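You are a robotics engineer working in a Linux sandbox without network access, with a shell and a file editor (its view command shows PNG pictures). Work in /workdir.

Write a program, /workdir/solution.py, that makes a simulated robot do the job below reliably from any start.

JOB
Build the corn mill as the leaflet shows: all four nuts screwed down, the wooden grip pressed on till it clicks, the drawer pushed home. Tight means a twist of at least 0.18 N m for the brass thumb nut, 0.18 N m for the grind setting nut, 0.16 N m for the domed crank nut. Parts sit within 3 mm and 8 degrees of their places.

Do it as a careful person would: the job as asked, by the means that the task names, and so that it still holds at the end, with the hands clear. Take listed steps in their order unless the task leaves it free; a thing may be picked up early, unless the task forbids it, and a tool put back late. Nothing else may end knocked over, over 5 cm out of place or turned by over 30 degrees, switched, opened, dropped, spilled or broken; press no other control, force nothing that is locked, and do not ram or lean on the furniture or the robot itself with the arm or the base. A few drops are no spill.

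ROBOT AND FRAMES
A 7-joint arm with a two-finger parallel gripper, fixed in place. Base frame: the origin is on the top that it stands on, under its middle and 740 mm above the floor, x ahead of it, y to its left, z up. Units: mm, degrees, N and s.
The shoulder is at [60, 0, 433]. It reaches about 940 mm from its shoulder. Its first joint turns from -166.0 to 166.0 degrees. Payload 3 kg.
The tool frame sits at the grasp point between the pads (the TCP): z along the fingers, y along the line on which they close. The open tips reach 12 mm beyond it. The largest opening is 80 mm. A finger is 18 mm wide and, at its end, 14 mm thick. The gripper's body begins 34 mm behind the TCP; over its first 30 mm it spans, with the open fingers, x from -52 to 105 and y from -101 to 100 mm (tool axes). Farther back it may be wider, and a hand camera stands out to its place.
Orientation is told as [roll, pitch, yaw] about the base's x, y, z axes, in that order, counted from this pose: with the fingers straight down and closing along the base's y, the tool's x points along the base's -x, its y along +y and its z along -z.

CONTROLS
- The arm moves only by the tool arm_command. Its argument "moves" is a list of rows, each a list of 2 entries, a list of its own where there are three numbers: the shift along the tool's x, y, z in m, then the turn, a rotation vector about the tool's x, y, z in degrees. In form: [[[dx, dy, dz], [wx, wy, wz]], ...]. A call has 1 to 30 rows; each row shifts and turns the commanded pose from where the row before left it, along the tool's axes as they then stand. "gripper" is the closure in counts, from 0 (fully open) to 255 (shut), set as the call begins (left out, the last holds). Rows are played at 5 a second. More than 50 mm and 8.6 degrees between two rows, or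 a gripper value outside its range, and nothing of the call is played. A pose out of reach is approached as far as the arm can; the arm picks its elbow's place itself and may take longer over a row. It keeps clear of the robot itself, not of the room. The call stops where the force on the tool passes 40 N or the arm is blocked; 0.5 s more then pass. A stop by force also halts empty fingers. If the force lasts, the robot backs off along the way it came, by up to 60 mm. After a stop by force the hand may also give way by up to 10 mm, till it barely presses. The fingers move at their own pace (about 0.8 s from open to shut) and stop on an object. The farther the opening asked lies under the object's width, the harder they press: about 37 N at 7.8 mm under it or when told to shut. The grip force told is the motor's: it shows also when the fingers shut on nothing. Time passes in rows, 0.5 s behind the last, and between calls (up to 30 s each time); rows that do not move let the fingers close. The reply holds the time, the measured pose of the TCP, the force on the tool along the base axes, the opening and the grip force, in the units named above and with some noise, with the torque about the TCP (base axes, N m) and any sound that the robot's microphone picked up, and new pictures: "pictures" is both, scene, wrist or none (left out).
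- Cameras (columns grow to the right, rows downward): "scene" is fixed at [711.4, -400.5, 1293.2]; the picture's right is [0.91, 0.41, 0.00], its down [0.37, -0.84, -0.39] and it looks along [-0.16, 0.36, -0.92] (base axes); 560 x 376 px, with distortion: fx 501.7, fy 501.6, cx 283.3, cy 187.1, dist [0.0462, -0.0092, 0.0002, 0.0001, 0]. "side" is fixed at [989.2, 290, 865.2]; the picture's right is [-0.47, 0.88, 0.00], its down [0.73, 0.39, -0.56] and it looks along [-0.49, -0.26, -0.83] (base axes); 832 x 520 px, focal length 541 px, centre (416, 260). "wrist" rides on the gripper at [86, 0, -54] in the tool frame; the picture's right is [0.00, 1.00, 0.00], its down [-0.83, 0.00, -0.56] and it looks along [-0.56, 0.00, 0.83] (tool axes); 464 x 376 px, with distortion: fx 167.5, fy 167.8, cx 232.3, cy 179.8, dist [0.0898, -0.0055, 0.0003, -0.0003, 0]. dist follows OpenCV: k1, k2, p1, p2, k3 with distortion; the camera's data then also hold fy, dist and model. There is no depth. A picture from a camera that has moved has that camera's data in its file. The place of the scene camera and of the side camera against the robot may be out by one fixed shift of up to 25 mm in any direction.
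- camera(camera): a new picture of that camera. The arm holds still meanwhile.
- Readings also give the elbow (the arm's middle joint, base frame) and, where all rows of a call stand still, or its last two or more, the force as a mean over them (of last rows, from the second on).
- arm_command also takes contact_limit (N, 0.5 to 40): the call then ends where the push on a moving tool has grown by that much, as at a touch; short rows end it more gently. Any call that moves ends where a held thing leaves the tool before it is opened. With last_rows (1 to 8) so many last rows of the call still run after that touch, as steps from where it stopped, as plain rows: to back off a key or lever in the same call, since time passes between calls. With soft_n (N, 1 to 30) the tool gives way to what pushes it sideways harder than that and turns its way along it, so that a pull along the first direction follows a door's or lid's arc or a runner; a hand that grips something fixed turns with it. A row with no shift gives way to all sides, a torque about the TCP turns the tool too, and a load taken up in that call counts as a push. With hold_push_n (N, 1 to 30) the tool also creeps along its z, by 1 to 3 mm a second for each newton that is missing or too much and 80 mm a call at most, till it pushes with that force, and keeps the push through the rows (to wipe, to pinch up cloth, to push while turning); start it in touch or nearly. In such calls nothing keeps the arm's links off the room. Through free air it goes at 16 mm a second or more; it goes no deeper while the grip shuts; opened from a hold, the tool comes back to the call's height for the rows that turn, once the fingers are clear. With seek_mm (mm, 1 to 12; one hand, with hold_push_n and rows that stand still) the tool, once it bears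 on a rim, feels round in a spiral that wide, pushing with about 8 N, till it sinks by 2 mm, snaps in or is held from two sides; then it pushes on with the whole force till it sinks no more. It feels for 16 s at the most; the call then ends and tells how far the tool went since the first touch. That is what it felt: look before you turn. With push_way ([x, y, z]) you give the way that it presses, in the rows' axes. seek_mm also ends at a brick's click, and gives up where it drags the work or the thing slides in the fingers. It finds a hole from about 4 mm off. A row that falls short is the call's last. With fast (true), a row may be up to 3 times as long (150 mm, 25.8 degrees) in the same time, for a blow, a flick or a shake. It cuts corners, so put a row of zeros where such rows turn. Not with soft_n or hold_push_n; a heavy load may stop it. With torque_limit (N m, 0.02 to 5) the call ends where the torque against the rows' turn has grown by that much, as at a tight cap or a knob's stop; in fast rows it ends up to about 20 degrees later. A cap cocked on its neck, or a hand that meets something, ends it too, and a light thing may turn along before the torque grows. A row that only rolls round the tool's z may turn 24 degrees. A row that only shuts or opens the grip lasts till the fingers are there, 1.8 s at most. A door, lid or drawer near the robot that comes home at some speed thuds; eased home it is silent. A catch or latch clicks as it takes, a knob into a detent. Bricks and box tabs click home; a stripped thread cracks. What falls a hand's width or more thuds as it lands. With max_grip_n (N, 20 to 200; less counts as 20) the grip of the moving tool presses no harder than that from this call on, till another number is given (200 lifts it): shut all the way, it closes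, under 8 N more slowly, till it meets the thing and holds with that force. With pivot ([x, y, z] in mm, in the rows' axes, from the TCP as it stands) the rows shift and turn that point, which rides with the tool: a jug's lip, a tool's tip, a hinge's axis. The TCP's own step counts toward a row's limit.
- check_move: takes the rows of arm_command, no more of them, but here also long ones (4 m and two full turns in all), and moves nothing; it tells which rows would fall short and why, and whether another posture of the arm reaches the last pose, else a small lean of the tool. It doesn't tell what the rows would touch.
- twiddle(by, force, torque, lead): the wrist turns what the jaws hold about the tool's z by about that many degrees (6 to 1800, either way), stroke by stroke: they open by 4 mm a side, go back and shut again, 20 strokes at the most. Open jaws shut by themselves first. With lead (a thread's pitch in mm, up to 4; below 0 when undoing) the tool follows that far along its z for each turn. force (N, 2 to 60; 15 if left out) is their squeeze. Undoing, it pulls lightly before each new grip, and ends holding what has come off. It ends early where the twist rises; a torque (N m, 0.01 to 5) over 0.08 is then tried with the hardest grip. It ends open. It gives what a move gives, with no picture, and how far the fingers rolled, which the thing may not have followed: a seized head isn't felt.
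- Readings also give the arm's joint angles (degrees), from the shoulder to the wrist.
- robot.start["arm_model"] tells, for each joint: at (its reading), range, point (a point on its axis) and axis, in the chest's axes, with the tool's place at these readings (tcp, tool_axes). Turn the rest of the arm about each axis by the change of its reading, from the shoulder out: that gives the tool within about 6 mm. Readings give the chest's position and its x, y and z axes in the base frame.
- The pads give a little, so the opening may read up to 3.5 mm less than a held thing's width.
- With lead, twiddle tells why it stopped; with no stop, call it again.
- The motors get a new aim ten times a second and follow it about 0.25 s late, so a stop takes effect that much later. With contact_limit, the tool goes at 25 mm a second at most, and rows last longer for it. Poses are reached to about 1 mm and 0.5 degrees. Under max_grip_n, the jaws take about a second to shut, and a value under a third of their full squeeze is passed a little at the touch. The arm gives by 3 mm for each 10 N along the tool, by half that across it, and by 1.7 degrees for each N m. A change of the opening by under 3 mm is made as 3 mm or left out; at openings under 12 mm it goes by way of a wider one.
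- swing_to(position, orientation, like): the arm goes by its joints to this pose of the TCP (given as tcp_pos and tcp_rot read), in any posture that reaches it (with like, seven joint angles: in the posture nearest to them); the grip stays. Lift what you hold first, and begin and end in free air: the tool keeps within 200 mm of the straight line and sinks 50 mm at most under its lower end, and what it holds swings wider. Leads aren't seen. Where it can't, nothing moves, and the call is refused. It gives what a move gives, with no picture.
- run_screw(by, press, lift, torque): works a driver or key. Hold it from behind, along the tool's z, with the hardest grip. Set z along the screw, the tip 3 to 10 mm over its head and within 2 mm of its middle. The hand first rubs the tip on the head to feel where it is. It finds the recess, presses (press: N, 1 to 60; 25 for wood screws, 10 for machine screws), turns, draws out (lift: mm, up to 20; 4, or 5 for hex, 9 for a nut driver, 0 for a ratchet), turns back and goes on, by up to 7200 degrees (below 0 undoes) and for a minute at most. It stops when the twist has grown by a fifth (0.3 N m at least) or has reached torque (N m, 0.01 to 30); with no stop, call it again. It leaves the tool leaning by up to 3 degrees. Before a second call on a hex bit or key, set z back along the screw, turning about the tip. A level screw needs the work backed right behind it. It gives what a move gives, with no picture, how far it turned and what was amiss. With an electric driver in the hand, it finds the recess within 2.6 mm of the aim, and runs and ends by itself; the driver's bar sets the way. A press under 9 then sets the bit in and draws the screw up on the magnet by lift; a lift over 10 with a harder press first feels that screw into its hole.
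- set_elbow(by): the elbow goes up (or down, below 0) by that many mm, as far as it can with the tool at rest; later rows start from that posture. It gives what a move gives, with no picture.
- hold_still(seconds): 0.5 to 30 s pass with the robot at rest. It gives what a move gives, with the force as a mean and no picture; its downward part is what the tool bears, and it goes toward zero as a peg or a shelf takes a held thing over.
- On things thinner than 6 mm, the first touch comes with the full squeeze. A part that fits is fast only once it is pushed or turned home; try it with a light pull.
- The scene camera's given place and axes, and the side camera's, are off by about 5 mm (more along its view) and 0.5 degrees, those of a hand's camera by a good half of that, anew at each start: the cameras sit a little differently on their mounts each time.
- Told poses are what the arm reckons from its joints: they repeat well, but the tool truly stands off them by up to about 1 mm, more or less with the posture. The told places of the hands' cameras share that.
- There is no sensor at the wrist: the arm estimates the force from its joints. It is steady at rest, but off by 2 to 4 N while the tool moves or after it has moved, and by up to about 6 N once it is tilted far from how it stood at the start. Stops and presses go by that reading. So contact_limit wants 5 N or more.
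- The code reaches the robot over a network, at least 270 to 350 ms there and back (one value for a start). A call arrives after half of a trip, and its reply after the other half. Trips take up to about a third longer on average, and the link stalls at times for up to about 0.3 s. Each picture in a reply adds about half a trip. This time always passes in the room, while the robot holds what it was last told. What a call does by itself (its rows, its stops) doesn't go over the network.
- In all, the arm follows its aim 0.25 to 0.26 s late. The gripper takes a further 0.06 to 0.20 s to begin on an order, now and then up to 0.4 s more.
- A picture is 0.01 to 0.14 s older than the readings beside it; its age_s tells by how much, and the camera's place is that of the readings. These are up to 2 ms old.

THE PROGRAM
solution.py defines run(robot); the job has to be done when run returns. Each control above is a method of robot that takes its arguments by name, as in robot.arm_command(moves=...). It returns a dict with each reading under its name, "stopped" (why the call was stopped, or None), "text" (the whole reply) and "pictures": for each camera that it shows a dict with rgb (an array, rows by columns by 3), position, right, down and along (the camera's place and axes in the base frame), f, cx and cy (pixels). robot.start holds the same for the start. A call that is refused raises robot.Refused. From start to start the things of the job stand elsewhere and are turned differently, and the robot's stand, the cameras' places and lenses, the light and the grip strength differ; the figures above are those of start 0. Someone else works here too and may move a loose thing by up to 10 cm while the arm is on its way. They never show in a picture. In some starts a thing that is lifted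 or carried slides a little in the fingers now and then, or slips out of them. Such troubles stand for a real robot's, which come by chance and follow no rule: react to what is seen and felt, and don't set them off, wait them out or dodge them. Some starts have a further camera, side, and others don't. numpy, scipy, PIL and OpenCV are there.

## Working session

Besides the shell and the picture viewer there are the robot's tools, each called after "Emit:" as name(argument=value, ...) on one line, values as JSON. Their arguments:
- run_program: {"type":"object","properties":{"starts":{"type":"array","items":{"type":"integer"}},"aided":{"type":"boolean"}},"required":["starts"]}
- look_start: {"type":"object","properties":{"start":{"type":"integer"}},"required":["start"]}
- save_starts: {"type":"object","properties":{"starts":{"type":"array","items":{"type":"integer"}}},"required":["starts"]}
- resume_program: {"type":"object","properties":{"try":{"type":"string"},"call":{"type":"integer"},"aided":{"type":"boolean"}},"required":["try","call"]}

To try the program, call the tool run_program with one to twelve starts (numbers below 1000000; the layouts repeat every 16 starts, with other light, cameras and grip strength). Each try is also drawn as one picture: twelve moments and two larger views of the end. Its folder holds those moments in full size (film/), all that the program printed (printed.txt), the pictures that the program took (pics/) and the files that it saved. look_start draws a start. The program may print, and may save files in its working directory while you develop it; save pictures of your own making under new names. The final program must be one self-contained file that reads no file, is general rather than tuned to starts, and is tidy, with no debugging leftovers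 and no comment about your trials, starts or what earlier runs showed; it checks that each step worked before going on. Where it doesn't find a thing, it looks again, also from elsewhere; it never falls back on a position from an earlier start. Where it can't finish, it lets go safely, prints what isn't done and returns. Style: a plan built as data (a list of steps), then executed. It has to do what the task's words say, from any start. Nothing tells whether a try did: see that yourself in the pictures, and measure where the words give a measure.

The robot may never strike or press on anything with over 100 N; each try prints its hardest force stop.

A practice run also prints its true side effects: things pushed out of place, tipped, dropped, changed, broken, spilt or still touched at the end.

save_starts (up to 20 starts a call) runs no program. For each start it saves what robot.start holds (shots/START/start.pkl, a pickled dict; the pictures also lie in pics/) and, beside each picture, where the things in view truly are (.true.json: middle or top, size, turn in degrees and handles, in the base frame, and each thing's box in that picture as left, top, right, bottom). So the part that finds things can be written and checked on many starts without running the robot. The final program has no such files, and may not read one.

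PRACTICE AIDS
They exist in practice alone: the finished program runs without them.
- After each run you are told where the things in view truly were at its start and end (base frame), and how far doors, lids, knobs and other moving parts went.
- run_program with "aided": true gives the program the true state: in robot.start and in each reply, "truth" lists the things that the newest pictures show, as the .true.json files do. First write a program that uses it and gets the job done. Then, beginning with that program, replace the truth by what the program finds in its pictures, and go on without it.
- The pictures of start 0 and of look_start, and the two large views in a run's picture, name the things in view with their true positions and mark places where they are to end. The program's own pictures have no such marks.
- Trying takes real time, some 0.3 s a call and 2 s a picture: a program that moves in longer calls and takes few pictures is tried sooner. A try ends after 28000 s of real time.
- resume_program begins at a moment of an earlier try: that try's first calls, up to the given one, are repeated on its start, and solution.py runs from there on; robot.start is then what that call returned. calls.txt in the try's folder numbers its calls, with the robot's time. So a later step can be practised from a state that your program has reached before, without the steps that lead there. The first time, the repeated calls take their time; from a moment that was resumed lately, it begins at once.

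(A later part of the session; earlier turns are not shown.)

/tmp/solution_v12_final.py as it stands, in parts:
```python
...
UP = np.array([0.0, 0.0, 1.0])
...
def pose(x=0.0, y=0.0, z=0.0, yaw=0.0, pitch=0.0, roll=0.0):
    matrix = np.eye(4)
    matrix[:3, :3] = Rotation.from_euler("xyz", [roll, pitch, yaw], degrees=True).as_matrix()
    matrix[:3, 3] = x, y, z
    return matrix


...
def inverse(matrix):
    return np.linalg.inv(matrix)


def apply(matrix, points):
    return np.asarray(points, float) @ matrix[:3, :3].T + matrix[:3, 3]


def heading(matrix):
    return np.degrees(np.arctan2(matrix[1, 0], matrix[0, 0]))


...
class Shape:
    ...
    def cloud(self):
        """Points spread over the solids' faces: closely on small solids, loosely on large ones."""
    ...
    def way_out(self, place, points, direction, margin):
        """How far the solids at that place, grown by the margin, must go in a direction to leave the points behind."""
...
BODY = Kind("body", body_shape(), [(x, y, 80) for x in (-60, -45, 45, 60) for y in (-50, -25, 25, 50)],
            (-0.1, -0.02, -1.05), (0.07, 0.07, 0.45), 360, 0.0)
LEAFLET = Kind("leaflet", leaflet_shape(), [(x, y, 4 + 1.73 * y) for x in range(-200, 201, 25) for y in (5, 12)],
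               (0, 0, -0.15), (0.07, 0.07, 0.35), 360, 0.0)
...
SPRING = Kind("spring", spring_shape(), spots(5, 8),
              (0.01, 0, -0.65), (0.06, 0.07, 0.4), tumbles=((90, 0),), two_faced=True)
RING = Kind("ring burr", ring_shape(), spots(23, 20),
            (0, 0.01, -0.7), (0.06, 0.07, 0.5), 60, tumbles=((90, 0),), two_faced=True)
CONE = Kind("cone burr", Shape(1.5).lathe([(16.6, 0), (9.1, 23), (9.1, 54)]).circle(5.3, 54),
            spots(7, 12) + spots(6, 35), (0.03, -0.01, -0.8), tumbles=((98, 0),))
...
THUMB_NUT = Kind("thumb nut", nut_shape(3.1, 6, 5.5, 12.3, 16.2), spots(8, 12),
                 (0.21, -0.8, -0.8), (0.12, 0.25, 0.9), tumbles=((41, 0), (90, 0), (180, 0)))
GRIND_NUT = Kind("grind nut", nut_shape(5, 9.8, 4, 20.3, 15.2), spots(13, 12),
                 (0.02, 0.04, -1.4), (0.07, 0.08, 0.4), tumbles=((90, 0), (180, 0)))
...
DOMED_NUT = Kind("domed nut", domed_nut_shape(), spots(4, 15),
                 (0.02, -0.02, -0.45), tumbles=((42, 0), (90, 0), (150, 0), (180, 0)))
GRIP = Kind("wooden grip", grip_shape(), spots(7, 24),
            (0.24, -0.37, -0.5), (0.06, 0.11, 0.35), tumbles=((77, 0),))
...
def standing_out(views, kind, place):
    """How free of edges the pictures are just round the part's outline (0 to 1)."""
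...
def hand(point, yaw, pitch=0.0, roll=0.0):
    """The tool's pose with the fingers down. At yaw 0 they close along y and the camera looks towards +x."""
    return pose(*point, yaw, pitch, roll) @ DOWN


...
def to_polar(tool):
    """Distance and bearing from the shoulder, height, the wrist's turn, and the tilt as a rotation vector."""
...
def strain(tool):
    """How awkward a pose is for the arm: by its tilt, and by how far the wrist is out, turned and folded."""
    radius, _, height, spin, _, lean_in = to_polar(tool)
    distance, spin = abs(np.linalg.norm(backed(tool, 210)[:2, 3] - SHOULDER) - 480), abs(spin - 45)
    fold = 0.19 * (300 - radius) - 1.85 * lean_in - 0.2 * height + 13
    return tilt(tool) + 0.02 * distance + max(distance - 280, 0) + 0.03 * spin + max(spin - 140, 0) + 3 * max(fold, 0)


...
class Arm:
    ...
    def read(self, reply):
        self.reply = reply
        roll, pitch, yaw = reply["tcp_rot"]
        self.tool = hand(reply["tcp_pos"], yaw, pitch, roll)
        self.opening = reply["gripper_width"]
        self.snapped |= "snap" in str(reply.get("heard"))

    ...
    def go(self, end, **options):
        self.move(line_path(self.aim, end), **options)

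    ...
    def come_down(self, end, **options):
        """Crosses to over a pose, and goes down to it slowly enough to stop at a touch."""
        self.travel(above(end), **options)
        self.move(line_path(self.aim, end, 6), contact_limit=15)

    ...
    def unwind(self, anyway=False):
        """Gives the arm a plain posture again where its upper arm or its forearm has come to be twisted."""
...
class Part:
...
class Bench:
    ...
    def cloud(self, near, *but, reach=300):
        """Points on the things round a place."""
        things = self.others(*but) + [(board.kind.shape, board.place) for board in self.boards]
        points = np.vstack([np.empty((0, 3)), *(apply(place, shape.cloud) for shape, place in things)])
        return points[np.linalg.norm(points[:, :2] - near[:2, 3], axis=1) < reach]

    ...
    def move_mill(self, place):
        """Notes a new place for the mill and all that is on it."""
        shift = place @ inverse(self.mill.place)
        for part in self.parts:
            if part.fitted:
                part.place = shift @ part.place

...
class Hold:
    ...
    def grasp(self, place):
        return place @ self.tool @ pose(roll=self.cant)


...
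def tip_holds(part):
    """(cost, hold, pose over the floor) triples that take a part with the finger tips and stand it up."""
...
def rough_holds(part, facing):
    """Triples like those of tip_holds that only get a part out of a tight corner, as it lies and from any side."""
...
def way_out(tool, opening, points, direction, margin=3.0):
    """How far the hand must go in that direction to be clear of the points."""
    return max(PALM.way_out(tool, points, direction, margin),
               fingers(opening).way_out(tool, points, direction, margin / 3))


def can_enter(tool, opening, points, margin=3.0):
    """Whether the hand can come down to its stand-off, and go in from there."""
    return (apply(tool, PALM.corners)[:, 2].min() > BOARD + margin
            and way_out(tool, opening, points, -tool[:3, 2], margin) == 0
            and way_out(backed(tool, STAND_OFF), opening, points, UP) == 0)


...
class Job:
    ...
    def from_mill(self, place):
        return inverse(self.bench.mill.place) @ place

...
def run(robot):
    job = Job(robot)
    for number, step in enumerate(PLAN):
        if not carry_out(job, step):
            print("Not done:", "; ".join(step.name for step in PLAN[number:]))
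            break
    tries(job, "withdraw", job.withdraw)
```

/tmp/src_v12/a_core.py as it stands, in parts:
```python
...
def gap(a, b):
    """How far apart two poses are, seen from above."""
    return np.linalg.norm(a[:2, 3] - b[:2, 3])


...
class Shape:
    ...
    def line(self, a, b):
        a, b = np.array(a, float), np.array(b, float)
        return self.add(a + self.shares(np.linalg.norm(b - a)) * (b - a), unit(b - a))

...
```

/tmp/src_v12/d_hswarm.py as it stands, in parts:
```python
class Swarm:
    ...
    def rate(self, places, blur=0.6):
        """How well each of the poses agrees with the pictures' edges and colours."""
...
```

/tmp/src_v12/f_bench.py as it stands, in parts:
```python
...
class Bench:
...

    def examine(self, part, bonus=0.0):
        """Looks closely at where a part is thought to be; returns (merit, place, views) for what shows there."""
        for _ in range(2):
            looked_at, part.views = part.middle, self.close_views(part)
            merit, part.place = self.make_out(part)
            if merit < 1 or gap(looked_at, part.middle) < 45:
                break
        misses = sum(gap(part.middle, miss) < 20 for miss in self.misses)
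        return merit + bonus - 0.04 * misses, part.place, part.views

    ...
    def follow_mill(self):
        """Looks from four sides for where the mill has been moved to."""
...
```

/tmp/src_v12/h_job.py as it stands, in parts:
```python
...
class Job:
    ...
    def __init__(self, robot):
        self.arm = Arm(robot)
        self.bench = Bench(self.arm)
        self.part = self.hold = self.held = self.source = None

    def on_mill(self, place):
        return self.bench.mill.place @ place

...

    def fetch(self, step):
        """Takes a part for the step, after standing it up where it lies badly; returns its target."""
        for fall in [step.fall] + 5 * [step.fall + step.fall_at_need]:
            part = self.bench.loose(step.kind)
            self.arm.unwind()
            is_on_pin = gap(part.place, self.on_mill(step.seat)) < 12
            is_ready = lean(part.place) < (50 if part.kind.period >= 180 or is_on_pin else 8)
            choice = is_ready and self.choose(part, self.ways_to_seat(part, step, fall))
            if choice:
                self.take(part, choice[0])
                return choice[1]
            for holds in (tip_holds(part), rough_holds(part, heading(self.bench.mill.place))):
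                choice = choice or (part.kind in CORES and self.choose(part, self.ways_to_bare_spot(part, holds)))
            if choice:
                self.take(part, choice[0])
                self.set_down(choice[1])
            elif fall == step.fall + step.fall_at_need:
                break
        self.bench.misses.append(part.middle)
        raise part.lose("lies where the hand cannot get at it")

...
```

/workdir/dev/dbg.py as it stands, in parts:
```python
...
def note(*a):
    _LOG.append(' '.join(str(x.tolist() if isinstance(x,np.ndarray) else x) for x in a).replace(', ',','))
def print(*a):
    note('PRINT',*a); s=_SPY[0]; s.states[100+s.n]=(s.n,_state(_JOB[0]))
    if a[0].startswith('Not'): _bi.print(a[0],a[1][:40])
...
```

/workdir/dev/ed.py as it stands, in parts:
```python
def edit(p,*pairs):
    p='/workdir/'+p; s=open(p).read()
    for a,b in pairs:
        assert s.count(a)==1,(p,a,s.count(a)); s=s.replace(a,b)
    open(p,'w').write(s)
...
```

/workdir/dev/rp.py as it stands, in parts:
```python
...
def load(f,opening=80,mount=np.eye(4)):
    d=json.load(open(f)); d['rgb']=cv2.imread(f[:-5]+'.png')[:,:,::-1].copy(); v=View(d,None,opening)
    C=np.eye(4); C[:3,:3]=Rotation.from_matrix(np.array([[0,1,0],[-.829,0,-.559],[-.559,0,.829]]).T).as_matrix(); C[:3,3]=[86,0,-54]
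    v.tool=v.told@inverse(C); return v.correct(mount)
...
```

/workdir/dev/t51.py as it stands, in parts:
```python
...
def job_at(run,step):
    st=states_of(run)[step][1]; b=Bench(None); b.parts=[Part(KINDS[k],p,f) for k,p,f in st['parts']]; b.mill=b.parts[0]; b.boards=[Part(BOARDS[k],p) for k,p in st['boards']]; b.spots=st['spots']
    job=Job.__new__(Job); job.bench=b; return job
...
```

View /workdir/runs/031_start523/film.png

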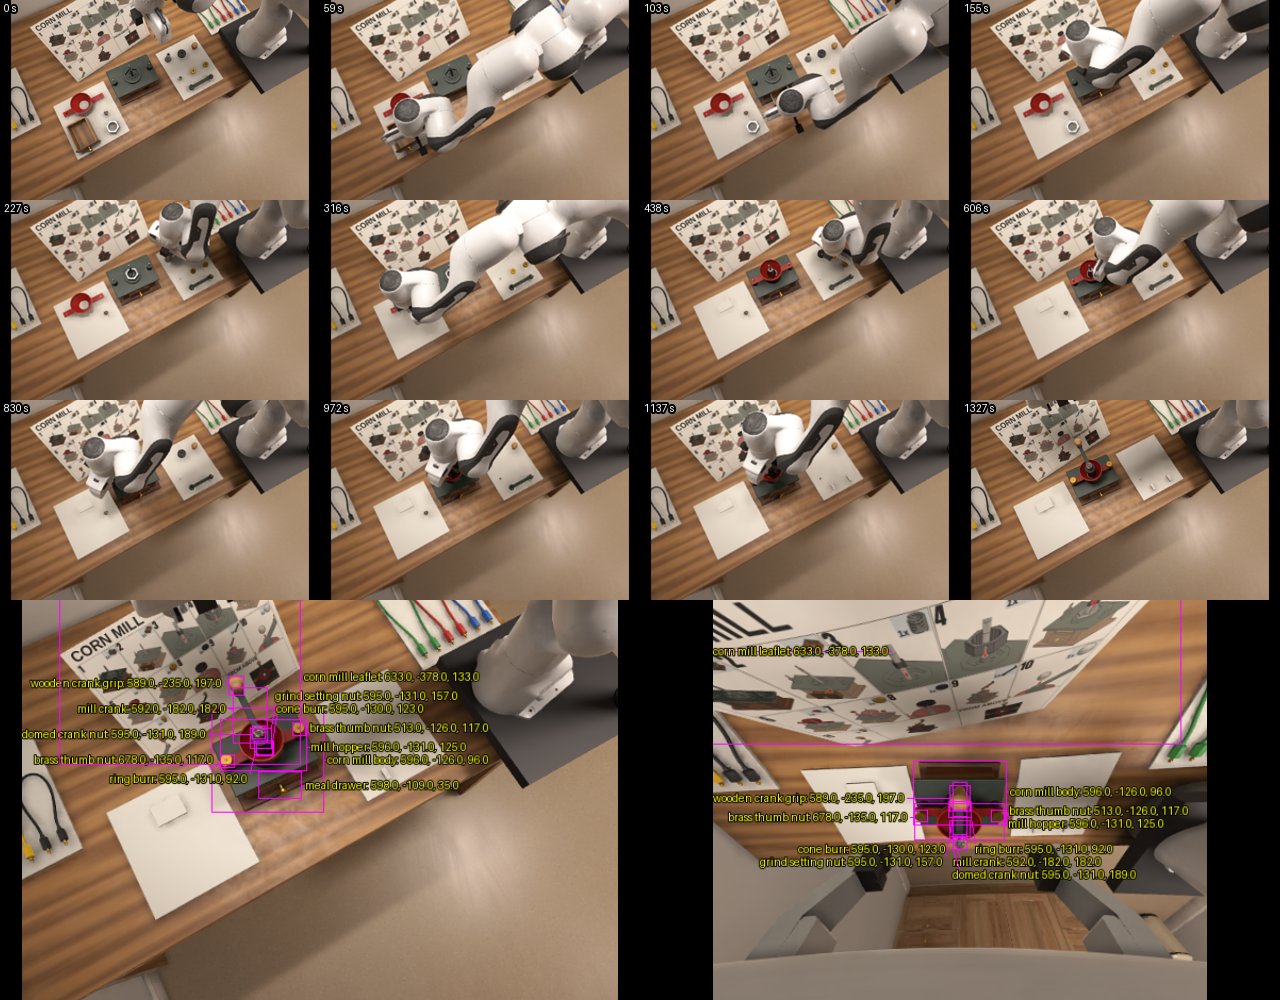

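```bash
cd /workdir && cat dev/t51.py; cat src/b_hand.py; grep -n "def way_out" -A22 src/a_core.py; grep -n "BOARDS" -B1 -A8 src/c_shapes.py | head -50
```

```text
exec(open('/workdir/dev/rp.py').read())
# accessibility round the mill
def job_at(run,step):
    st=states_of(run)[step][1]; b=Bench(None); b.parts=[Part(KINDS[k],p,f) for k,p,f in st['parts']]; b.mill=b.parts[0]; b.boards=[Part(BOARDS[k],p) for k,p in st['boards']]; b.spots=st['spots']
    job=Job.__new__(Job); job.bench=b; return job
CASES=[(11,GRIND_NUT,(0,0)),(9,THUMB_NUT,(180,0)),(9,THUMB_NUT,(41,0)),(14,DOMED_NUT,(90,0)),(17,GRIP,(77,0)),(3,SPRING,(90,0))]
def one(a):
    run,(step,k,ang)=a[0],CASES[a[1]]; job=job_at(run,step); b=job.bench; part=([p for p in b.parts if p.kind is k and not p.fitted]+[Part(k,np.eye(4))])[0]; out=''; rng=np.random.default_rng(1); t0=time.time()
    for side,L in (('+x',(-60,-30,0,30,60)),('-x',(-60,-30,0,30,60)),('+y',(-90,-45,0,45,90)),('hop',(0,45,90,200,270))):
        out+=' '+side+' '
        for u in L:
            rest=pose(yaw=rng.uniform(0,360))@k.rest(0,*ang); c=apply(rest,k.shape.corners)
            xy={'+x':(101-c[:,0].min(),u),'-x':(-101-c[:,0].max(),u),'+y':(u,76-c[:,1].min()),'hop':(0,0)}[side]
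            part.place=job.on_mill(pose(*xy)@rest if side!='hop' else pose(yaw=u)@(pose(28,0,130,pitch=-44) if k is GRIND_NUT else pose(22.5,0,130,rng.uniform(0,360),ang[0]))@pose(*-k.middle)); pts=b.cloud(part.place,part)
            ok=lambda H: any(can_enter(h.grasp(part.place),h.opening,pts,h.margin) for _,h,_ in H)
            out+='T' if ok(tip_holds(part)) else 'r' if ok(rough_holds(part,*[heading(b.mill.place)][:rough_holds.__code__.co_argcount-1])) else '.'
    lf=[job.from_mill(p.place) for p in b.parts if p.kind is LEAFLET][0]
    return f"{run[-3:]} L{lf[1,3]:.0f} {k.name:12}{ang[0]:4}{out} {time.time()-t0:.0f}s"
if __name__=='__main__':
    from multiprocessing import Pool
    with Pool(2) as p: print('\n'.join(p.map(one,[(r,c) for r in ('028_start424','028_start426') for c in range(len(CASES))],1)))


# ---------------------------------------------------------------- the hand, in the tool's axes

@cache
def fingers(opening):
    shape = Shape()
    for side in (-1, 1):
        def level(z, inner, outer, half):
            return [(x, side * (opening / 2 + y), z) for x in (-half, half) for y in (inner, outer)]
        shape.solid(level(12.5, -0.5, 14.5, 9.5) + level(-10, -0.5, 18, 9.5))
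        shape.solid(level(-6, 2, 18, 9.5) + level(-40, 6, 28, 11))
    return shape


def palm_shape():
    """The gripper's body with the box on its one side, the camera on its other, and the wrist."""
    bar = [(17, 96, -33.5), (19, 101, -55), (24, 103, -80), (32, 103, -100), (32, 103, -130)]
    shape = Shape().solid([(sx * x, sy * y, z) for x, y, z in bar for sx in (-1, 1) for sy in (-1, 1)])
    shape.block(rectangle(-53, -20, -25, 25), -100, -41).block(rectangle(75, 107, -20, 20), -100, -48)
    return shape.block(rectangle(20, 90, -18, 18), -110, -70).block(regular(8, 62), -280, -110)


PALM = palm_shape()
PALM_COVER = Shape().block(rectangle(-32, 32, -104, 104), -90, -37)
LEEWAY = 16.0


def hand_bodies(tool, opening):
    return [(PALM, tool), (fingers(opening), tool)]


def rise_over(bodies, points):
    """How far the bodies must rise to clear the points with leeway."""
    return max(shape.way_out(place, points, UP, LEEWAY) for shape, place in bodies)
144:    def way_out(self, place, points, direction, margin):
145-        """How far the solids at that place, grown by the margin, must go in a direction to leave the points behind."""
146-        across = unit(np.cross(direction, (1.0, 0.1, 0.0)))
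147-        axes = np.array([across, np.cross(direction, across), direction])
148-        own, theirs = axes @ apply(place, self.corners).T, axes @ points.T
149-        near = (theirs > own.min(axis=1)[:, None] - 1.5 * margin).all(axis=0)
150-        near &= (theirs < own.max(axis=1)[:, None] + 1.5 * margin)[:2].all(axis=0)
151-        points, way = apply(inverse(place), points[near]), 0.0
152-        for planes in self.solids if near.any() else ():
153-            rate = 1e-9 - planes[:, :3] @ (direction @ place[:3, :3])
154-            bounds = (margin - planes[:, 3:] - planes[:, :3] @ points.T) / rate[:, None]
155-            enter, leave = bounds[rate < 0].max(axis=0), bounds[rate > 0].min(axis=0)
156-            way = leave[leave > enter].max(initial=way)
157-        return way
158-
159-    def block(self, corners, z0, z1):
160-        return self.solid([(*corner, z) for corner in corners for z in (z0, z1)])
161-
162-    def prism(self, corners, z0, z1):
163-        for corner in corners:
164-            self.line((*corner, z0), (*corner, z1))
165-        return self.loop(corners, z0).loop(corners, z1).block(corners, z0, z1)
166-
149-               (0, 0, -0.15), (0.07, 0.07, 0.35), 360, 0.0)
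150:BOARDS = [Kind("board", shape, [(x, y, BOARD) for x in range(-100, 101, 40) for y in range(-125, 126, 50)],
151-               (0, 0, -0.15), (0.07, 0.07, 0.35), 180, 0.0)
152-          for shape in (board_shape(110, (-38, -100, 5, 15, 18), (52, -100, 5, 15, 18), (-70, -35, 3, 3, 18)),
153-                        board_shape(125, (0, 70, 30, 25, 14)))]
154-DRAWER = Kind("drawer", drawer_shape(), [(x, y, 30) for x in (-30, 0, 30) for y in (15, 45, 75, 100)],
155-              (0.26, -0.37, -0.9), (0.08, 0.12, 0.35), 360)
156-SPRING = Kind("spring", spring_shape(), spots(5, 8),
157-              (0.01, 0, -0.65), (0.06, 0.07, 0.4), tumbles=((90, 0),), two_faced=True)
158-RING = Kind("ring burr", ring_shape(), spots(23, 20),
```

```bash
cd /workdir && cat dev/dbg.py | head -150; cat dev/x5.py; head -c 600 runs/031_start523/calls.txt
```

```text
# ---- dev only
import pickle as _pk, builtins as _bi, time as _time, traceback as _tb, base64 as _b64
_LOG=[]; _SPY=[None]; _JOB=[]
def note(*a):
    _LOG.append(' '.join(str(x.tolist() if isinstance(x,np.ndarray) else x) for x in a).replace(', ',','))
def print(*a):
    note('PRINT',*a); s=_SPY[0]; s.states[100+s.n]=(s.n,_state(_JOB[0]))
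    if a[0].startswith('Not'): _bi.print(a[0],a[1][:40])
class Spy:
    def __init__(s,robot):
        s.r=robot; s.start=robot.start; s.Refused=robot.Refused; s.log=[]; s.n=0; s.tag=''; s.truth=[]; s.last=robot.start; s.see(robot.start); s.states={}; s.log.append(('start',robot.start))
    def see(s,rep):
        for t in rep.get('truth') or []:
            old=[o for o in s.truth if o['name']==t['name']]
            if 'thumb' in t['name']:
                old=sorted(old,key=lambda o:np.linalg.norm(np.subtract(o['centre'],t['centre'])))
                old=old[:1] if old and np.linalg.norm(np.subtract(old[0]['centre'],t['centre']))<12 else []
            s.truth=[o for o in s.truth if not any(o is x for x in old)]+[dict(t,n=s.n)]
    def __getattr__(s,name):
        def f(**k):
            try: rep=getattr(s.r,name)(**k)
            except s.Refused as e: s.n+=1; note(f'#{s.n} {name} REFUSED',str(e)[:200]); s.log.append((s.tag,{})); raise
            s.n+=1; s.see(rep)
            opts=' '.join(f'{a}={np.round(b,2).tolist() if isinstance(b,list) else b}' for a,b in k.items() if a!='moves')
            if 'tcp_pos' in rep:
                s.last=rep
                note(f"#{s.n} {name[:3]}{len(k.get('moves',[]))} {opts} t{rep['time_s']:.0f} p{rep['tcp_pos']} r{rep['tcp_rot']} F{rep['wrist_force']} M{rep['moment'][2]} w{rep['gripper_width']} g{rep['grasp_force']} j7 {rep['joint angles'][6]:.0f} ez{rep['elbow'][2]:.0f}"+_near(rep))
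            else: note(f"#{s.n} {name} {opts}")
            known=('time_s','tcp_pos','tcp_rot','wrist_force','moment','gripper_width','grasp_force','joint','elbow','chest','stops so','taken','mean force')
            for l in rep['text'].split('\n'):
                if l and not l.startswith(known): note('     >',l[:200])
            s.log.append((s.tag,rep)); return rep
        return f
    def save(s): _pk.dump(s.log,open('log.pkl','wb')); _pk.dump(s.states,open('states.pkl','wb')); open('log.txt','w').write('\n'.join(_LOG)+'\n')
def show(T): return f"{T[:3,3].round(1).tolist()} yaw {heading(T):.1f} lean {lean(T):.1f}"
def change(A,B): return untwist(inverse(A)@B).round(1).tolist()
TRUE={'body':('corn mill body',(0,5)),'drawer':('meal drawer',(0,-44.5)),'spring':('burr spring',(0,0)),'ring burr':('ring burr',(0,0)),'cone burr':('cone burr',(0,0)),'hopper':('mill hopper',(0,0)),'thumb nut':('brass thumb nut',(0,0)),'grind nut':('grind setting nut',(0,0)),'crank':('mill crank',(-51.3,0)),'domed nut':('domed crank nut',(0,0)),'wooden grip':('wooden crank grip',(0,0))}
def versus(part):
    s=_SPY[0]; n,off=TRUE[part.kind.name]
    T=[(pose(*t['centre'][:2],t['foot_top_z'][0],t['yaw'])@pose(*off),t) for t in (s.truth if s else []) if t['name']==n]
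    if not T: return 'at '+show(part.place)
    P,t=min(T,key=lambda p:np.linalg.norm(p[0][:3,3]-part.place[:3,3])); d=P[:3,3]-part.place[:3,3]
    return f"TRUE{'' if t['n']==s.n else '(old)'}{d.round(1).tolist()}" + (f" y{wrap(heading(P)-heading(part.place),part.kind.period):.0f}" if part.kind.period else '') + (f" tilt{t['tilt']}" if t['tilt'] else '')
import random as _rn
DROPS={}; DROP_P=0; _RND=[]; _DROPPED={}
SHIFT=False; _SH={}
def _shift(job,i):
    s=_SPY[0]
    if not _SH:
        r=_rn.Random(int(abs(s.start['tcp_pos'][1])*10)+SEED+77); d=r.uniform(20,70)*np.exp(1j*r.uniform(0,6.3)); _SH.update(i=r.choice([4,6,7,8,9,11,12,13,13,14,15,16,17,17,18]),d=pose(d.real,d.imag*.5,0,r.uniform(-8,8)))
    if SHIFT and _SH['i']==i:
        _SH['i']=-1; note('SHIFTED',i,show(_SH['d'])); job.bench.move_mill(job.bench.mill.place@_SH['d'])
_align=Job.align
def _al(job,*a,**k):
    _shift(job,[x.name for x in _FULL].index(_SPY[0].tag)); return _align(job,*a,**k)
Job.align=_al
def probe(job,path):
    s=_SPY[0]; arm=job.arm; i=[x.name for x in _FULL].index(s.tag)
    if i in DROPS:
        x,y=DROPS.pop(i); part=job.part; pts=job.bench.cloud(part.place,part,reach=FAR); end=path[-1]; end=pose(*(job.on_mill(pose(x,y))-end@job.held)[:2,3])@end
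        arm.follow(carry_path(arm.aim,end,job.hold.opening,part.kind,job.held,pts)); arm.jaws(job.hold.width+15); arm.jaws(0); _DROPPED[s.tag]=1
        note('DROPPED',part.kind.name,x,y); return
    if not _RND: _RND.append(_rn.Random(int(abs(s.start['tcp_pos'][1])*10)+SEED))
    rnd=_RND[0]
    if _DROPPED.get(s.tag) or rnd.random()>=DROP_P: _DROPPED[s.tag]=1; return
    _DROPPED[s.tag]=1; k=rnd.randrange(0,max(len(path)-2,1))
    if k and not arm.follow(path[:k]): return
    arm.follow(path[k:k+4],gripper=closure(job.hold.width+20)); arm.jaws(0)
    note('DROPPED',job.part.kind.name,k,len(path),(path[min(k+1,len(path)-1)]@job.held)[:3,3].round())
SEED=0
def _state(job):
    b=job.bench; return dict(mount=b.mount,parts=[(p.kind.name,p.place,p.fitted) for p in b.parts if not p.lost],boards=[(BOARDS.index(p.kind),p.place) for p in b.boards],spots=b.spots)
def begin(job,step):
    _JOB[:]=[job]; s=_SPY[0]; s.tag=step.name; i=_FULL.index(step); s.states[i]=(s.n,_state(job)); note(f'== {i} {step.name} cpu{_time.process_time():.0f}')
    if step.action in (screw_down,straighten,press_on): _shift(job,i)
    if job.bench.mill is None and RESUME:
        st=_pk.loads(_b64.b64decode(RESUME)); b=job.bench; b.mount=np.array(st['mount']); K={k.name:k for k in (*KIT,BODY,LEAFLET)}
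        b.parts=[Part(K[n],np.array(p),f) for n,p,f in st['parts']]; b.mill=b.parts[0]; b.boards=[Part(BOARDS[k],np.array(p)) for k,p in st['boards']]; b.spots=[np.array(p) for p in st['spots']]
_run=run; _FULL=list(PLAN); RESUME=None; STEPS=None
def run(robot):
    s=_SPY[0]=Spy(robot); _pick_steps(robot)
    if STEPS is not None: PLAN[:]=[_FULL[i] for i in STEPS]
    try: _run(s); s.states[99]=(s.n,_state(_JOB[0]))
    except Exception as e:
        note(_tb.format_exc()); _bi.print('!',s.tag,repr(e)[:150])
        try: s.camera(camera='wrist')
        except Exception: pass
    finally: s.save()
BY_START={}
def _pick_steps(robot):
    global STEPS,DROP_P
    for k,v in BY_START.items():
        if np.allclose(k,robot.start['tcp_pos'],atol=1.0):
            DROPS.update({x[0]:x[1:] for x in v if isinstance(x,tuple)}); STEPS=[x if isinstance(x,int) else x[0] for x in v if not isinstance(x,float)]; DROP_P=([x for x in v if isinstance(x,float)]+[DROP_P])[0]

def _near(rep):
    T=[t for t in rep.get('truth') or [] if t['name'] in [v[0] for v in TRUE.values()] and t['name']!='corn mill body']
    if not T or not any(k in _SPY[0].tag for k in ('screw','straight','press')): return ''
    n=TRUE[{'thumb':'thumb nut','grind':'grind nut','domed':'domed nut','straight':'domed nut','press':'wooden grip'}[[k for k in ('thumb','grind','domed','straight','press') if k in _SPY[0].tag][0]]][0]
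    C=[t for t in T if t['name']=='mill crank' and t['centre'][2]>100]; T=[t for t in T if t['name']==n]
    if not T: return ''
    t=min(T,key=lambda t:np.linalg.norm(np.subtract(t['centre'],rep['tcp_pos'])))
    return f" N z{t['foot_top_z'][0]:.0f} y{t['yaw']:.0f}"+(f" C y{C[0]['yaw']:.0f} t{C[0]['tilt']}" if C else '')
ATTEMPTS=5
1 4.2 s arm_command
2 4.8 s camera
3 8.8 s arm_command
4 9.2 s camera
5 12.9 s arm_command
6 13.3 s camera
7 17.0 s arm_command
8 17.4 s camera
9 20.9 s arm_command
10 21.3 s camera
11 25.0 s arm_command
12 25.4 s camera
13 27.2 s arm_command
14 27.7 s camera
15 34.0 s arm_command
16 34.4 s camera
17 36.4 s arm_command
18 36.8 s camera
19 53.4 s check_move
20 53.8 s check_move
21 59.2 s arm_command
22 59.6 s camera
23 61.5 s arm_command
24 61.8 s camera
25 65.0 s arm_command
26 66.4 s arm_command
27 68.1 s arm_command
28 70.0 s arm_command
29 74.3 s arm_command
30 74.7 s camera
31 77.0 s arm_c
```

```bash
cd /workdir && cat > dev/t52.py <<'E'
exec(open('/workdir/dev/t51.py').read().split('CASES=')[0])
CASES=[(11,GRIND_NUT,(0,0)),(9,THUMB_NUT,(180,0)),(14,DOMED_NUT,(90,0)),(17,GRIP,(77,0)),(3,SPRING,(90,0)),(5,CONE,(99,0)),(4,RING,(0,0))]
def one(a):
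    run,(step,k,ang)=a[0],CASES[a[1]]; job=job_at(run,step); b=job.bench; part=([p for p in b.parts if p.kind is k and not p.fitted]+[Part(k,np.eye(4))])[0]; out=''; rng=np.random.default_rng(1); t0=time.time()
    home=b.mill.place
    for side in (1,-1):
        pts=b.cloud(home,part,*[p for p in b.parts if p.fitted]); room=next(w for w in range(60,-41,-4) if w<=-40 or not BODY.shape.way_out(home@pose(-side*w),pts[apply(inverse(home),pts)[:,0]*side<0],UP,1))
        out+=f' {side:+d} room {room:3} '
        for u in (-60,-30,0,30,60):
            rest=pose(yaw=rng.uniform(0,360))@k.rest(0,*ang); c=apply(rest,k.shape.corners)
            xy=(101-c[:,0].min(),u) if side>0 else (-101-c[:,0].max(),u)
            part.place=home@pose(*xy)@rest; res='.'
            for n,w in enumerate((0,12,24,36)):
                b.move_mill(home@pose(-side*w)); pts=b.cloud(part.place,part)
                ok=lambda H: any(can_enter(h.grasp(part.place),h.opening,pts,h.margin) for _,h,_ in H)
                if ok(tip_holds(part)) or ok(rough_holds(part,heading(home))): res=str(n); break
            out+=res; b.move_mill(home)
    lf=[job.from_mill(p.place) for p in b.parts if p.kind is LEAFLET][0]
    return f"{run[-3:]} L{lf[1,3]:.0f} {k.name:12}{ang[0]:4}{out} {time.time()-t0:.0f}s"
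if __name__=='__main__':
    from multiprocessing import Pool
    with Pool(2) as p: print('\n'.join(p.map(one,[(r,c) for r in ('028_start424','028_start426') for c in range(len(CASES))],1)))
E
time timeout 570 python3 dev/t52.py
```

```text
424 L159 grind nut      0 +1 room  28 00000 -1 room  32 00000 5s
424 L159 thumb nut    180 +1 room  28 00100 -1 room  32 00000 19s
424 L159 domed nut     90 +1 room  28 00000 -1 room  32 00000 8s
424 L159 wooden grip   77 +1 room  28 00000 -1 room  32 00000 2s
424 L158 spring        90 +1 room  28 00220 -1 room  32 00200 34s
424 L159 cone burr     99 +1 room  28 00001 -1 room  32 01100 10s
424 L159 ring burr      0 +1 room  28 00110 -1 room  32 00000 20s
426 L131 grind nut      0 +1 room  28 00000 -1 room  24 00001 14s
426 L130 thumb nut    180 +1 room  28 00100 -1 room  24 00001 29s
426 L132 domed nut     90 +1 room  28 00000 -1 room  24 00001 15s
426 L132 wooden grip   77 +1 room  28 00000 -1 room  24 00000 4s
426 L130 spring        90 +1 room  28 00012 -1 room  24 00101 31s
426 L131 cone burr     99 +1 room  28 00002 -1 room  24 02000 12s
426 L131 ring burr      0 +1 room  28 00002 -1 room  24 00000 23s
real	1m58.036s
user	3m47.056s
sys	0m0.167s
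```

```bash
cd /workdir && cat src/d_hswarm.py; python3 - <<'E'
import pickle
s=pickle.load(open('/workdir/shots/0/start.pkl','rb'))
print([(j.get('at'),j.get('range')) for j in s['arm_model']['joints']] if isinstance(s['arm_model'],dict) and 'joints' in s['arm_model'] else s['arm_model'])
E
sed -n '/^class Kind/,/^def /p' src/c_shapes.py | head -70
```

```text
class Swarm:
    """Improves many guesses at a part's pose at once, by trying random changes that grow ever smaller."""

    def __init__(self, views, kind, others, ground):
        self.views, self.kind, self.others, self.ground = views, kind, others, ground
        self.chance = np.random.default_rng(0)
        self.colours = [cv2.GaussianBlur(likeness(kind, view.tint), (0, 0), 2) for view in views]
        self.edges = {blur: [edge_field(view.logs, 0.06 / blur, blur) for view in views] for blur in (3, 1.4, 0.6)}

    def rate(self, places, blur=0.6):
        """How well each of the poses agrees with the pictures' edges and colours."""
        directions, points, tangents, _ = self.kind.shape.aspects
        total = 0.0
        for view, edges, colours in zip(self.views, self.edges[blur], self.colours):
            seen = np.float32(inverse(view.camera) @ places)
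            turns, shifts = seen[:, :3, :3].transpose(0, 2, 1), seen[:, None, :3, 3]
            aspect = ((-(turns * shifts).sum(axis=2) - self.kind.middle) @ directions.T).argmax(axis=1)
            local, along = points[aspect] @ turns + shifts, tangents[aspect] @ turns
            ways = (along[..., :2] * local[..., 2:] - local[..., :2] * along[..., 2:]) @ np.complex64([1j, 1])
            rows, columns, shown = view.cells(local)
            total += ((edges[rows, columns] * ways ** 2).real / (np.abs(ways) ** 2 + 1) * shown).mean(axis=1)
            rows, columns, shown = view.cells(np.float32(self.kind.probes) @ turns + shifts)
            total += 0.2 * ((colours[rows, columns] - 0.2) * shown).mean(axis=1)
        return total / len(self.views)

    def vary(self, places, count, step, freedom):
        """Each pose followed by others that are shifted, and turned about its middle, by about that many mm."""
        extent, middle = np.ptp(self.kind.shape.corners, axis=0), self.kind.middle
        places = np.repeat(places @ pose(*middle), count, axis=0)
        steps = step * self.chance.normal(size=(len(places), 2, 3)) * self.chance.random((len(places), 2, 3))
        steps[::count] = 0
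        steps[:, 1] *= 3 / np.sqrt(extent @ extent - extent ** 2)
        steps = steps @ places[:, :3, :3].transpose(0, 2, 1) * freedom
        places[:, :3, 3] += steps[:, 0]
        places[:, :3, :3] = Rotation.from_rotvec(steps[:, 1]).as_matrix() @ places[:, :3, :3]
        return places @ pose(*-middle)

    def settle(self, places, freedom=1):
        """The best poses that the guesses lead to."""
        places, stride = np.array(places), 10 + self.kind.size / 6
        for kept, blur, steps in ((300, 3, (stride, stride, 9)), (100, 3, (stride, stride / 2, 7, 5)),
                                    (40, 1.4, (stride / 2, 7, 4, 3, 2)), (10, 0.6, (2, 1, 0.6))):
            places, count = places[np.resize(np.argsort(-self.rate(places, blur)), kept)], 3600 // kept
            for step in steps:
                trials = self.vary(places, count, step, freedom)
                best = self.rate(trials, blur).reshape(-1, count).argmax(axis=1)
                places = trials[best + count * np.arange(kept)]
        return places[np.argsort(-self.rate(places))]

    def lying_anyhow(self, guesses):
        """The best poses that the guesses lead to when each is taken in all its quarter turns."""
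        middle, turns = self.kind.middle, Rotation.create_group("O").as_rotvec(degrees=True)
        places = [place @ twist(np.r_[middle, turn]) @ pose(*-middle) for place in guesses for turn in turns]
        return self.settle([place for place in places if lean(place) < self.kind.steepest + 15])

    def lying_flat(self, guesses, angles):
        """The best pose near the guesses in which the part lies on a level floor at that pitch and roll."""
        middles = [apply(place, self.kind.middle) for place in guesses]
        starts = product(middles, range(0, 360, 20), [self.kind.rest(floor, *angles) for floor in self.kind.floors])
        return self.settle([pose(x, y, 0, yaw) @ rest for (x, y, _), yaw, rest in starts], [(1, 1, 0), (0, 0, 1)])[0]

    def cannot_lie(self, place):
        """Whether the part would hang in the air there, or lie in the table or in something low on it."""
        shape, foot = self.kind.shape, self.kind.foot(place)
        if foot > self.kind.laid_out + 7:
            return shape.way_out(place, self.ground, UP, 9) == 0
        return foot < -4 or (lean(place) > 10 and shape.encloses(place, self.ground, 3.5))

    def merit(self, support, place):
        """How convincing a fitted pose is; a part that really lies there comes to 1 or more."""
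        shown = np.mean([len(view.outline(self.kind.shape, place, self.others)[0]) for view in self.views])
        shown /= self.kind.shape.aspects[-1].mean()
        unlikely = (lean(place) > self.kind.steepest or self.cannot_lie(place)
                    or colour_match(self.views, self.kind, place) < 0.1)
        return (support * shown ** 0.25 + 0.5 * self.rate(place[None])[0] + 0.1 * min(shown, 1) - 0.2 * unlikely
                + 0.3 * standing_out(self.views, self.kind, place))

    def best_fit(self, guesses):
        """The likeliest pose near the guesses, as (merit, place); those that lie flat are preferred."""
        kind, fits = self.kind, []
        loose = [*self.lying_anyhow(guesses)[:3], *guesses[:3]]
        flat = [self.lying_flat(loose + guesses[3:6], angles) for angles in ((0, 0), *kind.tumbles)]
        upright = [kind.upright(loose[0], floor) for floor in kind.floors if abs(floor - kind.foot(loose[0])) < 12]
        for starts, slack, rounds, bonus in ((loose + flat, kind.slack(3, 3, 8), 0, 0.0),
                                             (flat[1:], kind.slack(1, 1, 2), 1, 0.07),
                                             (flat[:1] + upright, kind.slack(2, 0.3), 2, 0.06)):
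            for start in starts:
                support, place = hunt(self.views, kind.shape, [kind.face_up(start)], slack, self.others, rounds)
                fits.append((self.merit(support, place) + bonus, place))
        note("E", [(round(100 * merit), round(lean(place))) for merit, place in best_first(fits)[:6]])
        return best_first(fits)[0]
{'at': [24.28, 3.93, 0.76, 135.41, -0.09, 40.68, 25.11], 'range': [[-164.0, 164.0], [-99.0, 99.0], [-164.0, 164.0], [6.0, 174.0], [-164.0, 164.0], [-33.0, 179.0], [-209.0, 119.0]], 'point': [[60.0, 0.0, 0.0], [60.0, 0.0, 0.0], [79.8, 8.9, 315.3], [154.3, 43.7, 309.6], [437.7, 176.3, 72.1], [437.7, 176.3, 72.1], [517.3, 213.6, -34.9]], 'axis': [[0.0, 0.0, 1.0], [-0.4111, 0.9116, 0.0], [0.0625, 0.0282, 0.9976], [-0.4231, 0.9061, 0.0009], [0.5901, 0.2763, -0.7586], [-0.4243, 0.9055, -0.0002], [-0.0002, -0.0002, -1.0]], 'slides': [False, False, False, False, False, False, False], 'tcp': [517.3, 213.6, -134.9], 'tool_axes': [[-1.0, 0.0001, 0.0002], [0.0001, 1.0, -0.0002], [-0.0002, -0.0002, -1.0]]}
class Kind:
    """What a part looks like. The tint is log red/green, log blue/green and log green/white, at the probes."""
    name: str
    shape: Shape
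    probes: list
    tint: tuple
    tint_spread: tuple = (0.06, 0.07, 0.3)
    period: float = 0.0  # the turn after which it looks the same; 0 for a round part
    laid_out: float = BOARD  # the height at which it stands in the kit
    tumbles: tuple = ()  # the ways other than upright in which it can lie, as (pitch, roll)
    two_faced: bool = False  # whether it is the same upside down

    @property
    def middle(self):
        return self.shape.middle

    @cached_property
    def size(self):
        return np.ptp(self.shape.corners, axis=0).max()

    @property
    def floors(self):
        return sorted({*FLOORS, self.laid_out})

    @property
    def steepest(self):
        """The most that it is likely to lean by."""
        return 45 + np.abs(self.tumbles).max(initial=0)

    def foot(self, place):
        return apply(place, self.shape.corners)[:, 2].min()

    def rest(self, floor, pitch, roll):
        """Its pose at those angles on a level floor, with its middle over the origin."""
        turned = pose(pitch=pitch, roll=roll) @ pose(*-self.middle)
        return pose(z=floor - self.foot(turned)) @ turned

    def upright(self, place, floor):
        """The pose in which it would stand on that floor, with its middle over the same spot."""
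        return pose(*apply(place, self.middle)[:2], floor, heading(place)) @ pose(*-self.middle[:2])

    def face_up(self, place):
        flipped = place @ pose(*self.middle, pitch=180) @ pose(*-self.middle)
        return flipped if self.two_faced and lean(place) > 90 else place

    def slack(self, across, up=0.0, tip=0.0, turn=4.0):
        return np.array([across, across, up, tip, tip, turn if self.period else 0.0])


BODY = Kind("body", body_shape(), [(x, y, 80) for x in (-60, -45, 45, 60) for y in (-50, -25, 25, 50)],
            (-0.1, -0.02, -1.05), (0.07, 0.07, 0.45), 360, 0.0)
LEAFLET = Kind("leaflet", leaflet_shape(), [(x, y, 4 + 1.73 * y) for x in range(-200, 201, 25) for y in (5, 12)],
               (0, 0, -0.15), (0.07, 0.07, 0.35), 360, 0.0)
BOARDS = [Kind("board", shape, [(x, y, BOARD) for x in range(-100, 101, 40) for y in range(-125, 126, 50)],
               (0, 0, -0.15), (0.07, 0.07, 0.35), 180, 0.0)
          for shape in (board_shape(110, (-38, -100, 5, 15, 18), (52, -100, 5, 15, 18), (-70, -35, 3, 3, 18)),
                        board_shape(125, (0, 70, 30, 25, 14)))]
DRAWER = Kind("drawer", drawer_shape(), [(x, y, 30) for x in (-30, 0, 30) for y in (15, 45, 75, 100)],
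              (0.26, -0.37, -0.9), (0.08, 0.12, 0.35), 360)
SPRING = Kind("spring", spring_shape(), spots(5, 8),
              (0.01, 0, -0.65), (0.06, 0.07, 0.4), tumbles=((90, 0),), two_faced=True)
RING = Kind("ring burr", ring_shape(), spots(23, 20),
            (0, 0.01, -0.7), (0.06, 0.07, 0.5), 60, tumbles=((90, 0),), two_faced=True)
CONE = Kind("cone burr", Shape(1.5).lathe([(16.6, 0), (9.1, 23), (9.1, 54)]).circle(5.3, 54),
            spots(7, 12) + spots(6, 35), (0.03, -0.01, -0.8), tumbles=((98, 0),))
HOPPER = Kind("hopper", hopper_shape(), spots(36, 28) + [(x, 0, 4) for x in (-70, -60, 60, 70)],
              (1.05, -0.09, -1.45), (0.3, 0.15, 0.5), 180, 14.0)
THUMB_NUT = Kind("thumb nut", nut_shape(3.1, 6, 5.5, 12.3, 16.2), spots(8, 12),
                 (0.21, -0.8, -0.8), (0.12, 0.25, 0.9), tumbles=((41, 0), (90, 0), (180, 0)))
GRIND_NUT = Kind("grind nut", nut_shape(5, 9.8, 4, 20.3, 15.2), spots(13, 12),
```

```bash
cd /workdir && python3 - <<'E'
import sys; sys.path.insert(0,'dev')
from ed import edit
edit('src/h_job.py',
("        self.part = self.hold = self.held = self.source = None\n",
 "        self.part = self.hold = self.held = self.source = None\n        self.pushed = 0.0  # how far the mill has been pushed aside\n"),
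('''    def fetch(self, step):
''','''    def make_room(self, part):
        """Pushes the mill a little away from a part that lies tight against its side; tells whether it did."""
        arm, bench = self.arm, self.bench
        x, y, z = self.from_mill(part.middle)[:3, 3]
        side, fitted = np.sign(x), [other for other in bench.parts if other.fitted]
        points, beside = bench.cloud(bench.mill.place), bench.cloud(bench.mill.place, part, *fitted)
        ways = [way for way in -side * np.array([30, 24, 18, 12]) if abs(self.pushed + way) <= 36
                and BODY.shape.way_out(self.on_mill(pose(way)), beside, UP, 1) == 0]
        tools = [self.on_mill(hand((side * 118, -4, 82), 90 + 90 * side + turn, -18)) for turn in (0, -12, -20)]
        tools = [tool for tool in sorted(tools, key=strain) if can_enter(tool, 0, points, 8)]
        if not (ways and tools and abs(x) < 125 + part.kind.size / 2 and abs(y) < 100 and z < 45):
            return False
        note("make room", ways, [round(strain(tool)) for tool in tools], round(x), round(y))
        arm.come_down(tools[0], gripper=255)
        arm.line(self.on_mill(pose(ways[0] - 7 * side) @ self.from_mill(tools[0])), 2, contact_limit=32)
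        self.pushed, bench.doubts_mill, bench.misses, part.lost = self.pushed + ways[0], True, [], True
        arm.go(tools[0])
        bench.follow_mill()
        return True

    def fetch(self, step):
'''),
('''            self.arm.unwind()
            is_on_pin''','''            self.arm.unwind()
            if self.bench.misses_at(part) > 1 and self.make_room(part):
                continue
            is_on_pin'''),
("            elif fall == step.fall + step.fall_at_need:\n","            elif fall == step.fall + step.fall_at_need and not self.make_room(part):\n"))
edit('src/f_bench.py',
('''    def examine(self, part, bonus=0.0):''','''    def misses_at(self, part):
        return sum(gap(part.middle, miss) < 20 for miss in self.misses)

    def examine(self, part, bonus=0.0):'''),
('''        misses = sum(gap(part.middle, miss) < 20 for miss in self.misses)
        return merit + bonus - 0.04 * misses, part.place, part.views''','''        return merit + bonus - 0.04 * self.misses_at(part), part.place, part.views'''))
edit('src/d_hswarm.py',
('''        return (support * shown ** 0.25 + 0.5 * self.rate(place[None])[0] + 0.1 * min(shown, 1) - 0.2 * unlikely
                + 0.3 * standing_out(self.views, self.kind, place))''',
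'''        is_twin = any(shape is self.kind.shape and np.linalg.norm((other - place)[:3, 3]) < 10
                      for shape, other in self.others)
        return (support * shown ** 0.25 + 0.5 * self.rate(place[None])[0] + 0.1 * min(shown, 1) - 0.2 * unlikely
                + 0.3 * standing_out(self.views, self.kind, place) - 0.5 * is_twin)'''))
E
grep -n "^def gap" -A3 src/a_core.py; cat dev/mk.py; sed -n 1,12p dev/off.py | cut -c1-200
```

```text
55:def gap(a, b):
56-    """How far apart two poses are, seen from above."""
57-    return np.linalg.norm(a[:2, 3] - b[:2, 3])
58-
# mk.py [steps=0,1,2] [resume=RUN:STEP] [extra=file] | final
import sys,glob,re,pickle,base64,subprocess
a=dict((x.split('=',1)+[''])[:2] for x in sys.argv[1:])
s=''.join(open(f).read() for f in sorted(glob.glob('/workdir/src/*.py')))
if 'final' in a:
    s=re.sub(r'(?m)^\s*?(note|probe|begin)\(.*\n','',s) if False else ''.join(l for l in s.splitlines(True) if not re.match(r'\s*(note|probe|begin)\(',l))
else:
    s+=open('/workdir/dev/dbg.py').read()
    if 'steps' in a: s+=f"STEPS={list(eval(a['steps']))}\n"
    if 'resume' in a:
        run,i=a['resume'].split(':'); n,st=pickle.load(open(f'/workdir/runs/{run}/states.pkl','rb'))[int(i)]
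        st=dict(mount=st['mount'].tolist(),parts=[(p[0],p[1].tolist(),*p[2:]) for p in st['parts']],boards=[(k,p.tolist()) for k,p in st.get('boards',[])],spots=[p.tolist() for p in st.get('spots',[])])
        s+=f"RESUME={base64.b64encode(pickle.dumps(st))!r}\n"; print('resume at call',n,'(+ replayed calls)')
    if 'by' in a: s+="BY_START="+repr({tuple(pickle.load(open(f'/workdir/shots/{k}/start.pkl','rb'))['tcp_pos']):list(v) for k,v in eval(a['by']).items()})+"\n"
    if 'drop' in a: s+=f"DROP_P={a['drop']}\nSEED={a.get('seed',0)}\n"
    if 'shift' in a: s+='SHIFT=True\n'
    if 'extra' in a: s+=open('/workdir/dev/'+a['extra']).read()
open('/workdir/solution.py','w').write(s); exec(s,{'__name__':'x'} if False else sys.modules['__main__'].__dict__); import builtins; builtins.print(len(s.splitlines()),'lines'); subprocess.run('date')
import sys,glob,time,json,pickle; sys.path.insert(0,'/workdir/dev')
import cv2,numpy as np
exec(''.join(open(f).read() for f in sorted(glob.glob('/workdir/src/*.py')))+open('/workdir/dev/dbg.py').read())
import builtins; print=builtins.print
from util import stack,overlay
def toolpose(rep): r,p,y=rep['tcp_rot']; return hand(rep['tcp_pos'],y,p,r)
def views_of(run,want=None):
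    L=pickle.load(open(f'/workdir/runs/{run}/log.pkl','rb')); out=[]; last=None
    for i,(t,r) in enumerate(L):
        if 'tcp_pos' in r: last=r
        if r.get('pictures') and 'wrist' in r['pictures'] and last and t!='start' and (want is None or want(i,t)): v=View(r['pictures']['wrist'],toolpose(last),last['gripper_width']); v.tag=t; v.i=i; 
    return out
```

```bash
cd /workdir && cat > dev/t53.py <<'E'
exec(open('/workdir/dev/t51.py').read().split('CASES=')[0])
for run in ('028_start424','028_start426','028_start429','028_start430','028_start434'):
  for step in (3,7,9,11,14,17):
    try: job=job_at(run,step)
    except KeyError: continue
    b=job.bench; out=''
    for side in (1,-1):
        pts=b.cloud(b.mill.place); beside=b.cloud(b.mill.place,*[p for p in b.parts if p.fitted])
        ways=[w for w in -side*np.array([30,24,18,12]) if BODY.shape.way_out(job.on_mill(pose(w)),beside,UP,1)==0]
        tools=[job.on_mill(hand((side*118,-4,82),90+90*side+t,-18)) for t in (0,-12,-20)]
        out+=f" | {side} {[int(w) for w in ways[:1]]} "+' '.join(f"{to_polar(t)[3]:.0f}:{strain(t):.0f}:{int(can_enter(t,0,pts,8))}{int(can_enter(t,0,pts,10))}" for t in tools)
    print(run[-3:],step,out)
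E
python3 dev/t53.py
```

```text
424 3  | 1 [-24] 15:44:11 3:47:11 -5:47:10 | -1 [30] 189:31:11 177:27:10 169:26:00
424 7  | 1 [-30] 15:45:11 3:48:11 -5:48:10 | -1 [30] 189:31:11 177:27:10 169:26:00
424 9  | 1 [-24] 15:44:00 3:47:00 -5:47:00 | -1 [30] 189:31:11 177:27:10 169:26:00
424 11  | 1 [-24] 15:44:00 3:47:00 -5:47:00 | -1 [30] 190:31:00 178:27:00 170:26:00
424 14  | 1 [-24] 15:44:00 3:48:00 -5:48:00 | -1 [30] 189:31:00 177:27:00 169:26:00
424 17  | 1 [-24] 15:44:00 3:48:00 -5:48:00 | -1 [30] 189:31:00 177:27:00 169:26:00
426 3  | 1 [-30] 6:66:11 -6:67:11 -14:64:10 | -1 [24] 184:26:11 172:26:10 164:26:00
426 7  | 1 [-24] 6:66:11 -6:66:11 -14:64:10 | -1 [24] 184:26:11 172:26:10 164:26:00
426 9  | 1 [-24] 6:66:00 -6:66:00 -14:64:00 | -1 [24] 184:26:11 172:26:10 164:26:00
426 11  | 1 [-24] 6:66:00 -6:67:00 -14:65:00 | -1 [24] 184:26:00 172:26:00 164:26:00
426 14  | 1 [-24] 6:66:00 -6:67:00 -14:64:00 | -1 [24] 184:26:00 172:26:00 164:26:00
426 17  | 1 [-24] 6:66:00 -6:66:00 -14:64:00 | -1 [24] 184:26:00 172:26:00 164:26:00
429 3  | 1 [-18] 36:20:11 24:27:11 16:33:10 | -1 [24] 204:46:11 192:33:10 184:27:00
429 7  | 1 [-18] 36:20:11 24:28:11 16:33:10 | -1 [24] 204:46:11 192:33:10 184:27:00
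429 9  | 1 [-12] 36:20:00 24:28:00 16:33:00 | -1 [24] 203:46:11 191:33:10 183:27:00
429 11  | 1 [-18] 36:20:00 24:28:00 16:33:00 | -1 [24] 203:46:00 191:33:00 183:27:00
429 14  | 1 [-18] 36:20:00 24:28:00 16:33:00 | -1 [24] 203:45:00 191:33:00 183:27:00
429 17  | 1 [-18] 36:20:00 24:29:00 16:34:00 | -1 [24] 203:45:00 191:33:00 183:27:00
430 3  | 1 [-30] 15:56:11 3:60:11 -5:60:10 | -1 [24] 190:31:11 178:26:10 170:26:00
430 7  | 1 [-30] 15:56:11 3:60:11 -5:60:10 | -1 [24] 189:31:11 177:26:10 169:26:00
430 9  | 1 [-30] 15:56:00 3:60:00 -5:60:00 | -1 [24] 189:31:11 177:26:10 169:26:00
430 11  | 1 [-30] 15:57:00 3:60:00 -5:60:00 | -1 [24] 189:31:00 177:26:00 169:26:00
430 14  | 1 [-30] 15:57:00 3:60:00 -5:60:00 | -1 [24] 189:31:00 177:26:00 169:26:00
430 17  | 1 [-30] 15:57:00 3:60:00 -5:60:00 | -1 [24] 189:31:00 177:26:00 169:26:00
434 3  | 1 [-30] 38:21:11 26:33:11 18:39:10 | -1 [30] 205:47:11 193:34:10 185:26:00
434 7  | 1 [-30] 38:22:11 26:34:11 18:39:10 | -1 [30] 205:46:11 193:34:10 185:26:00
434 9  | 1 [-30] 38:22:00 26:34:00 18:39:00 | -1 [30] 205:46:11 193:34:10 185:26:00
434 11  | 1 [-30] 38:22:00 26:34:00 18:39:00 | -1 [30] 205:46:00 193:34:00 185:26:00
434 14  | 1 [-30] 38:21:00 26:33:00 18:39:00 | -1 [30] 205:47:00 193:34:00 185:26:00
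```

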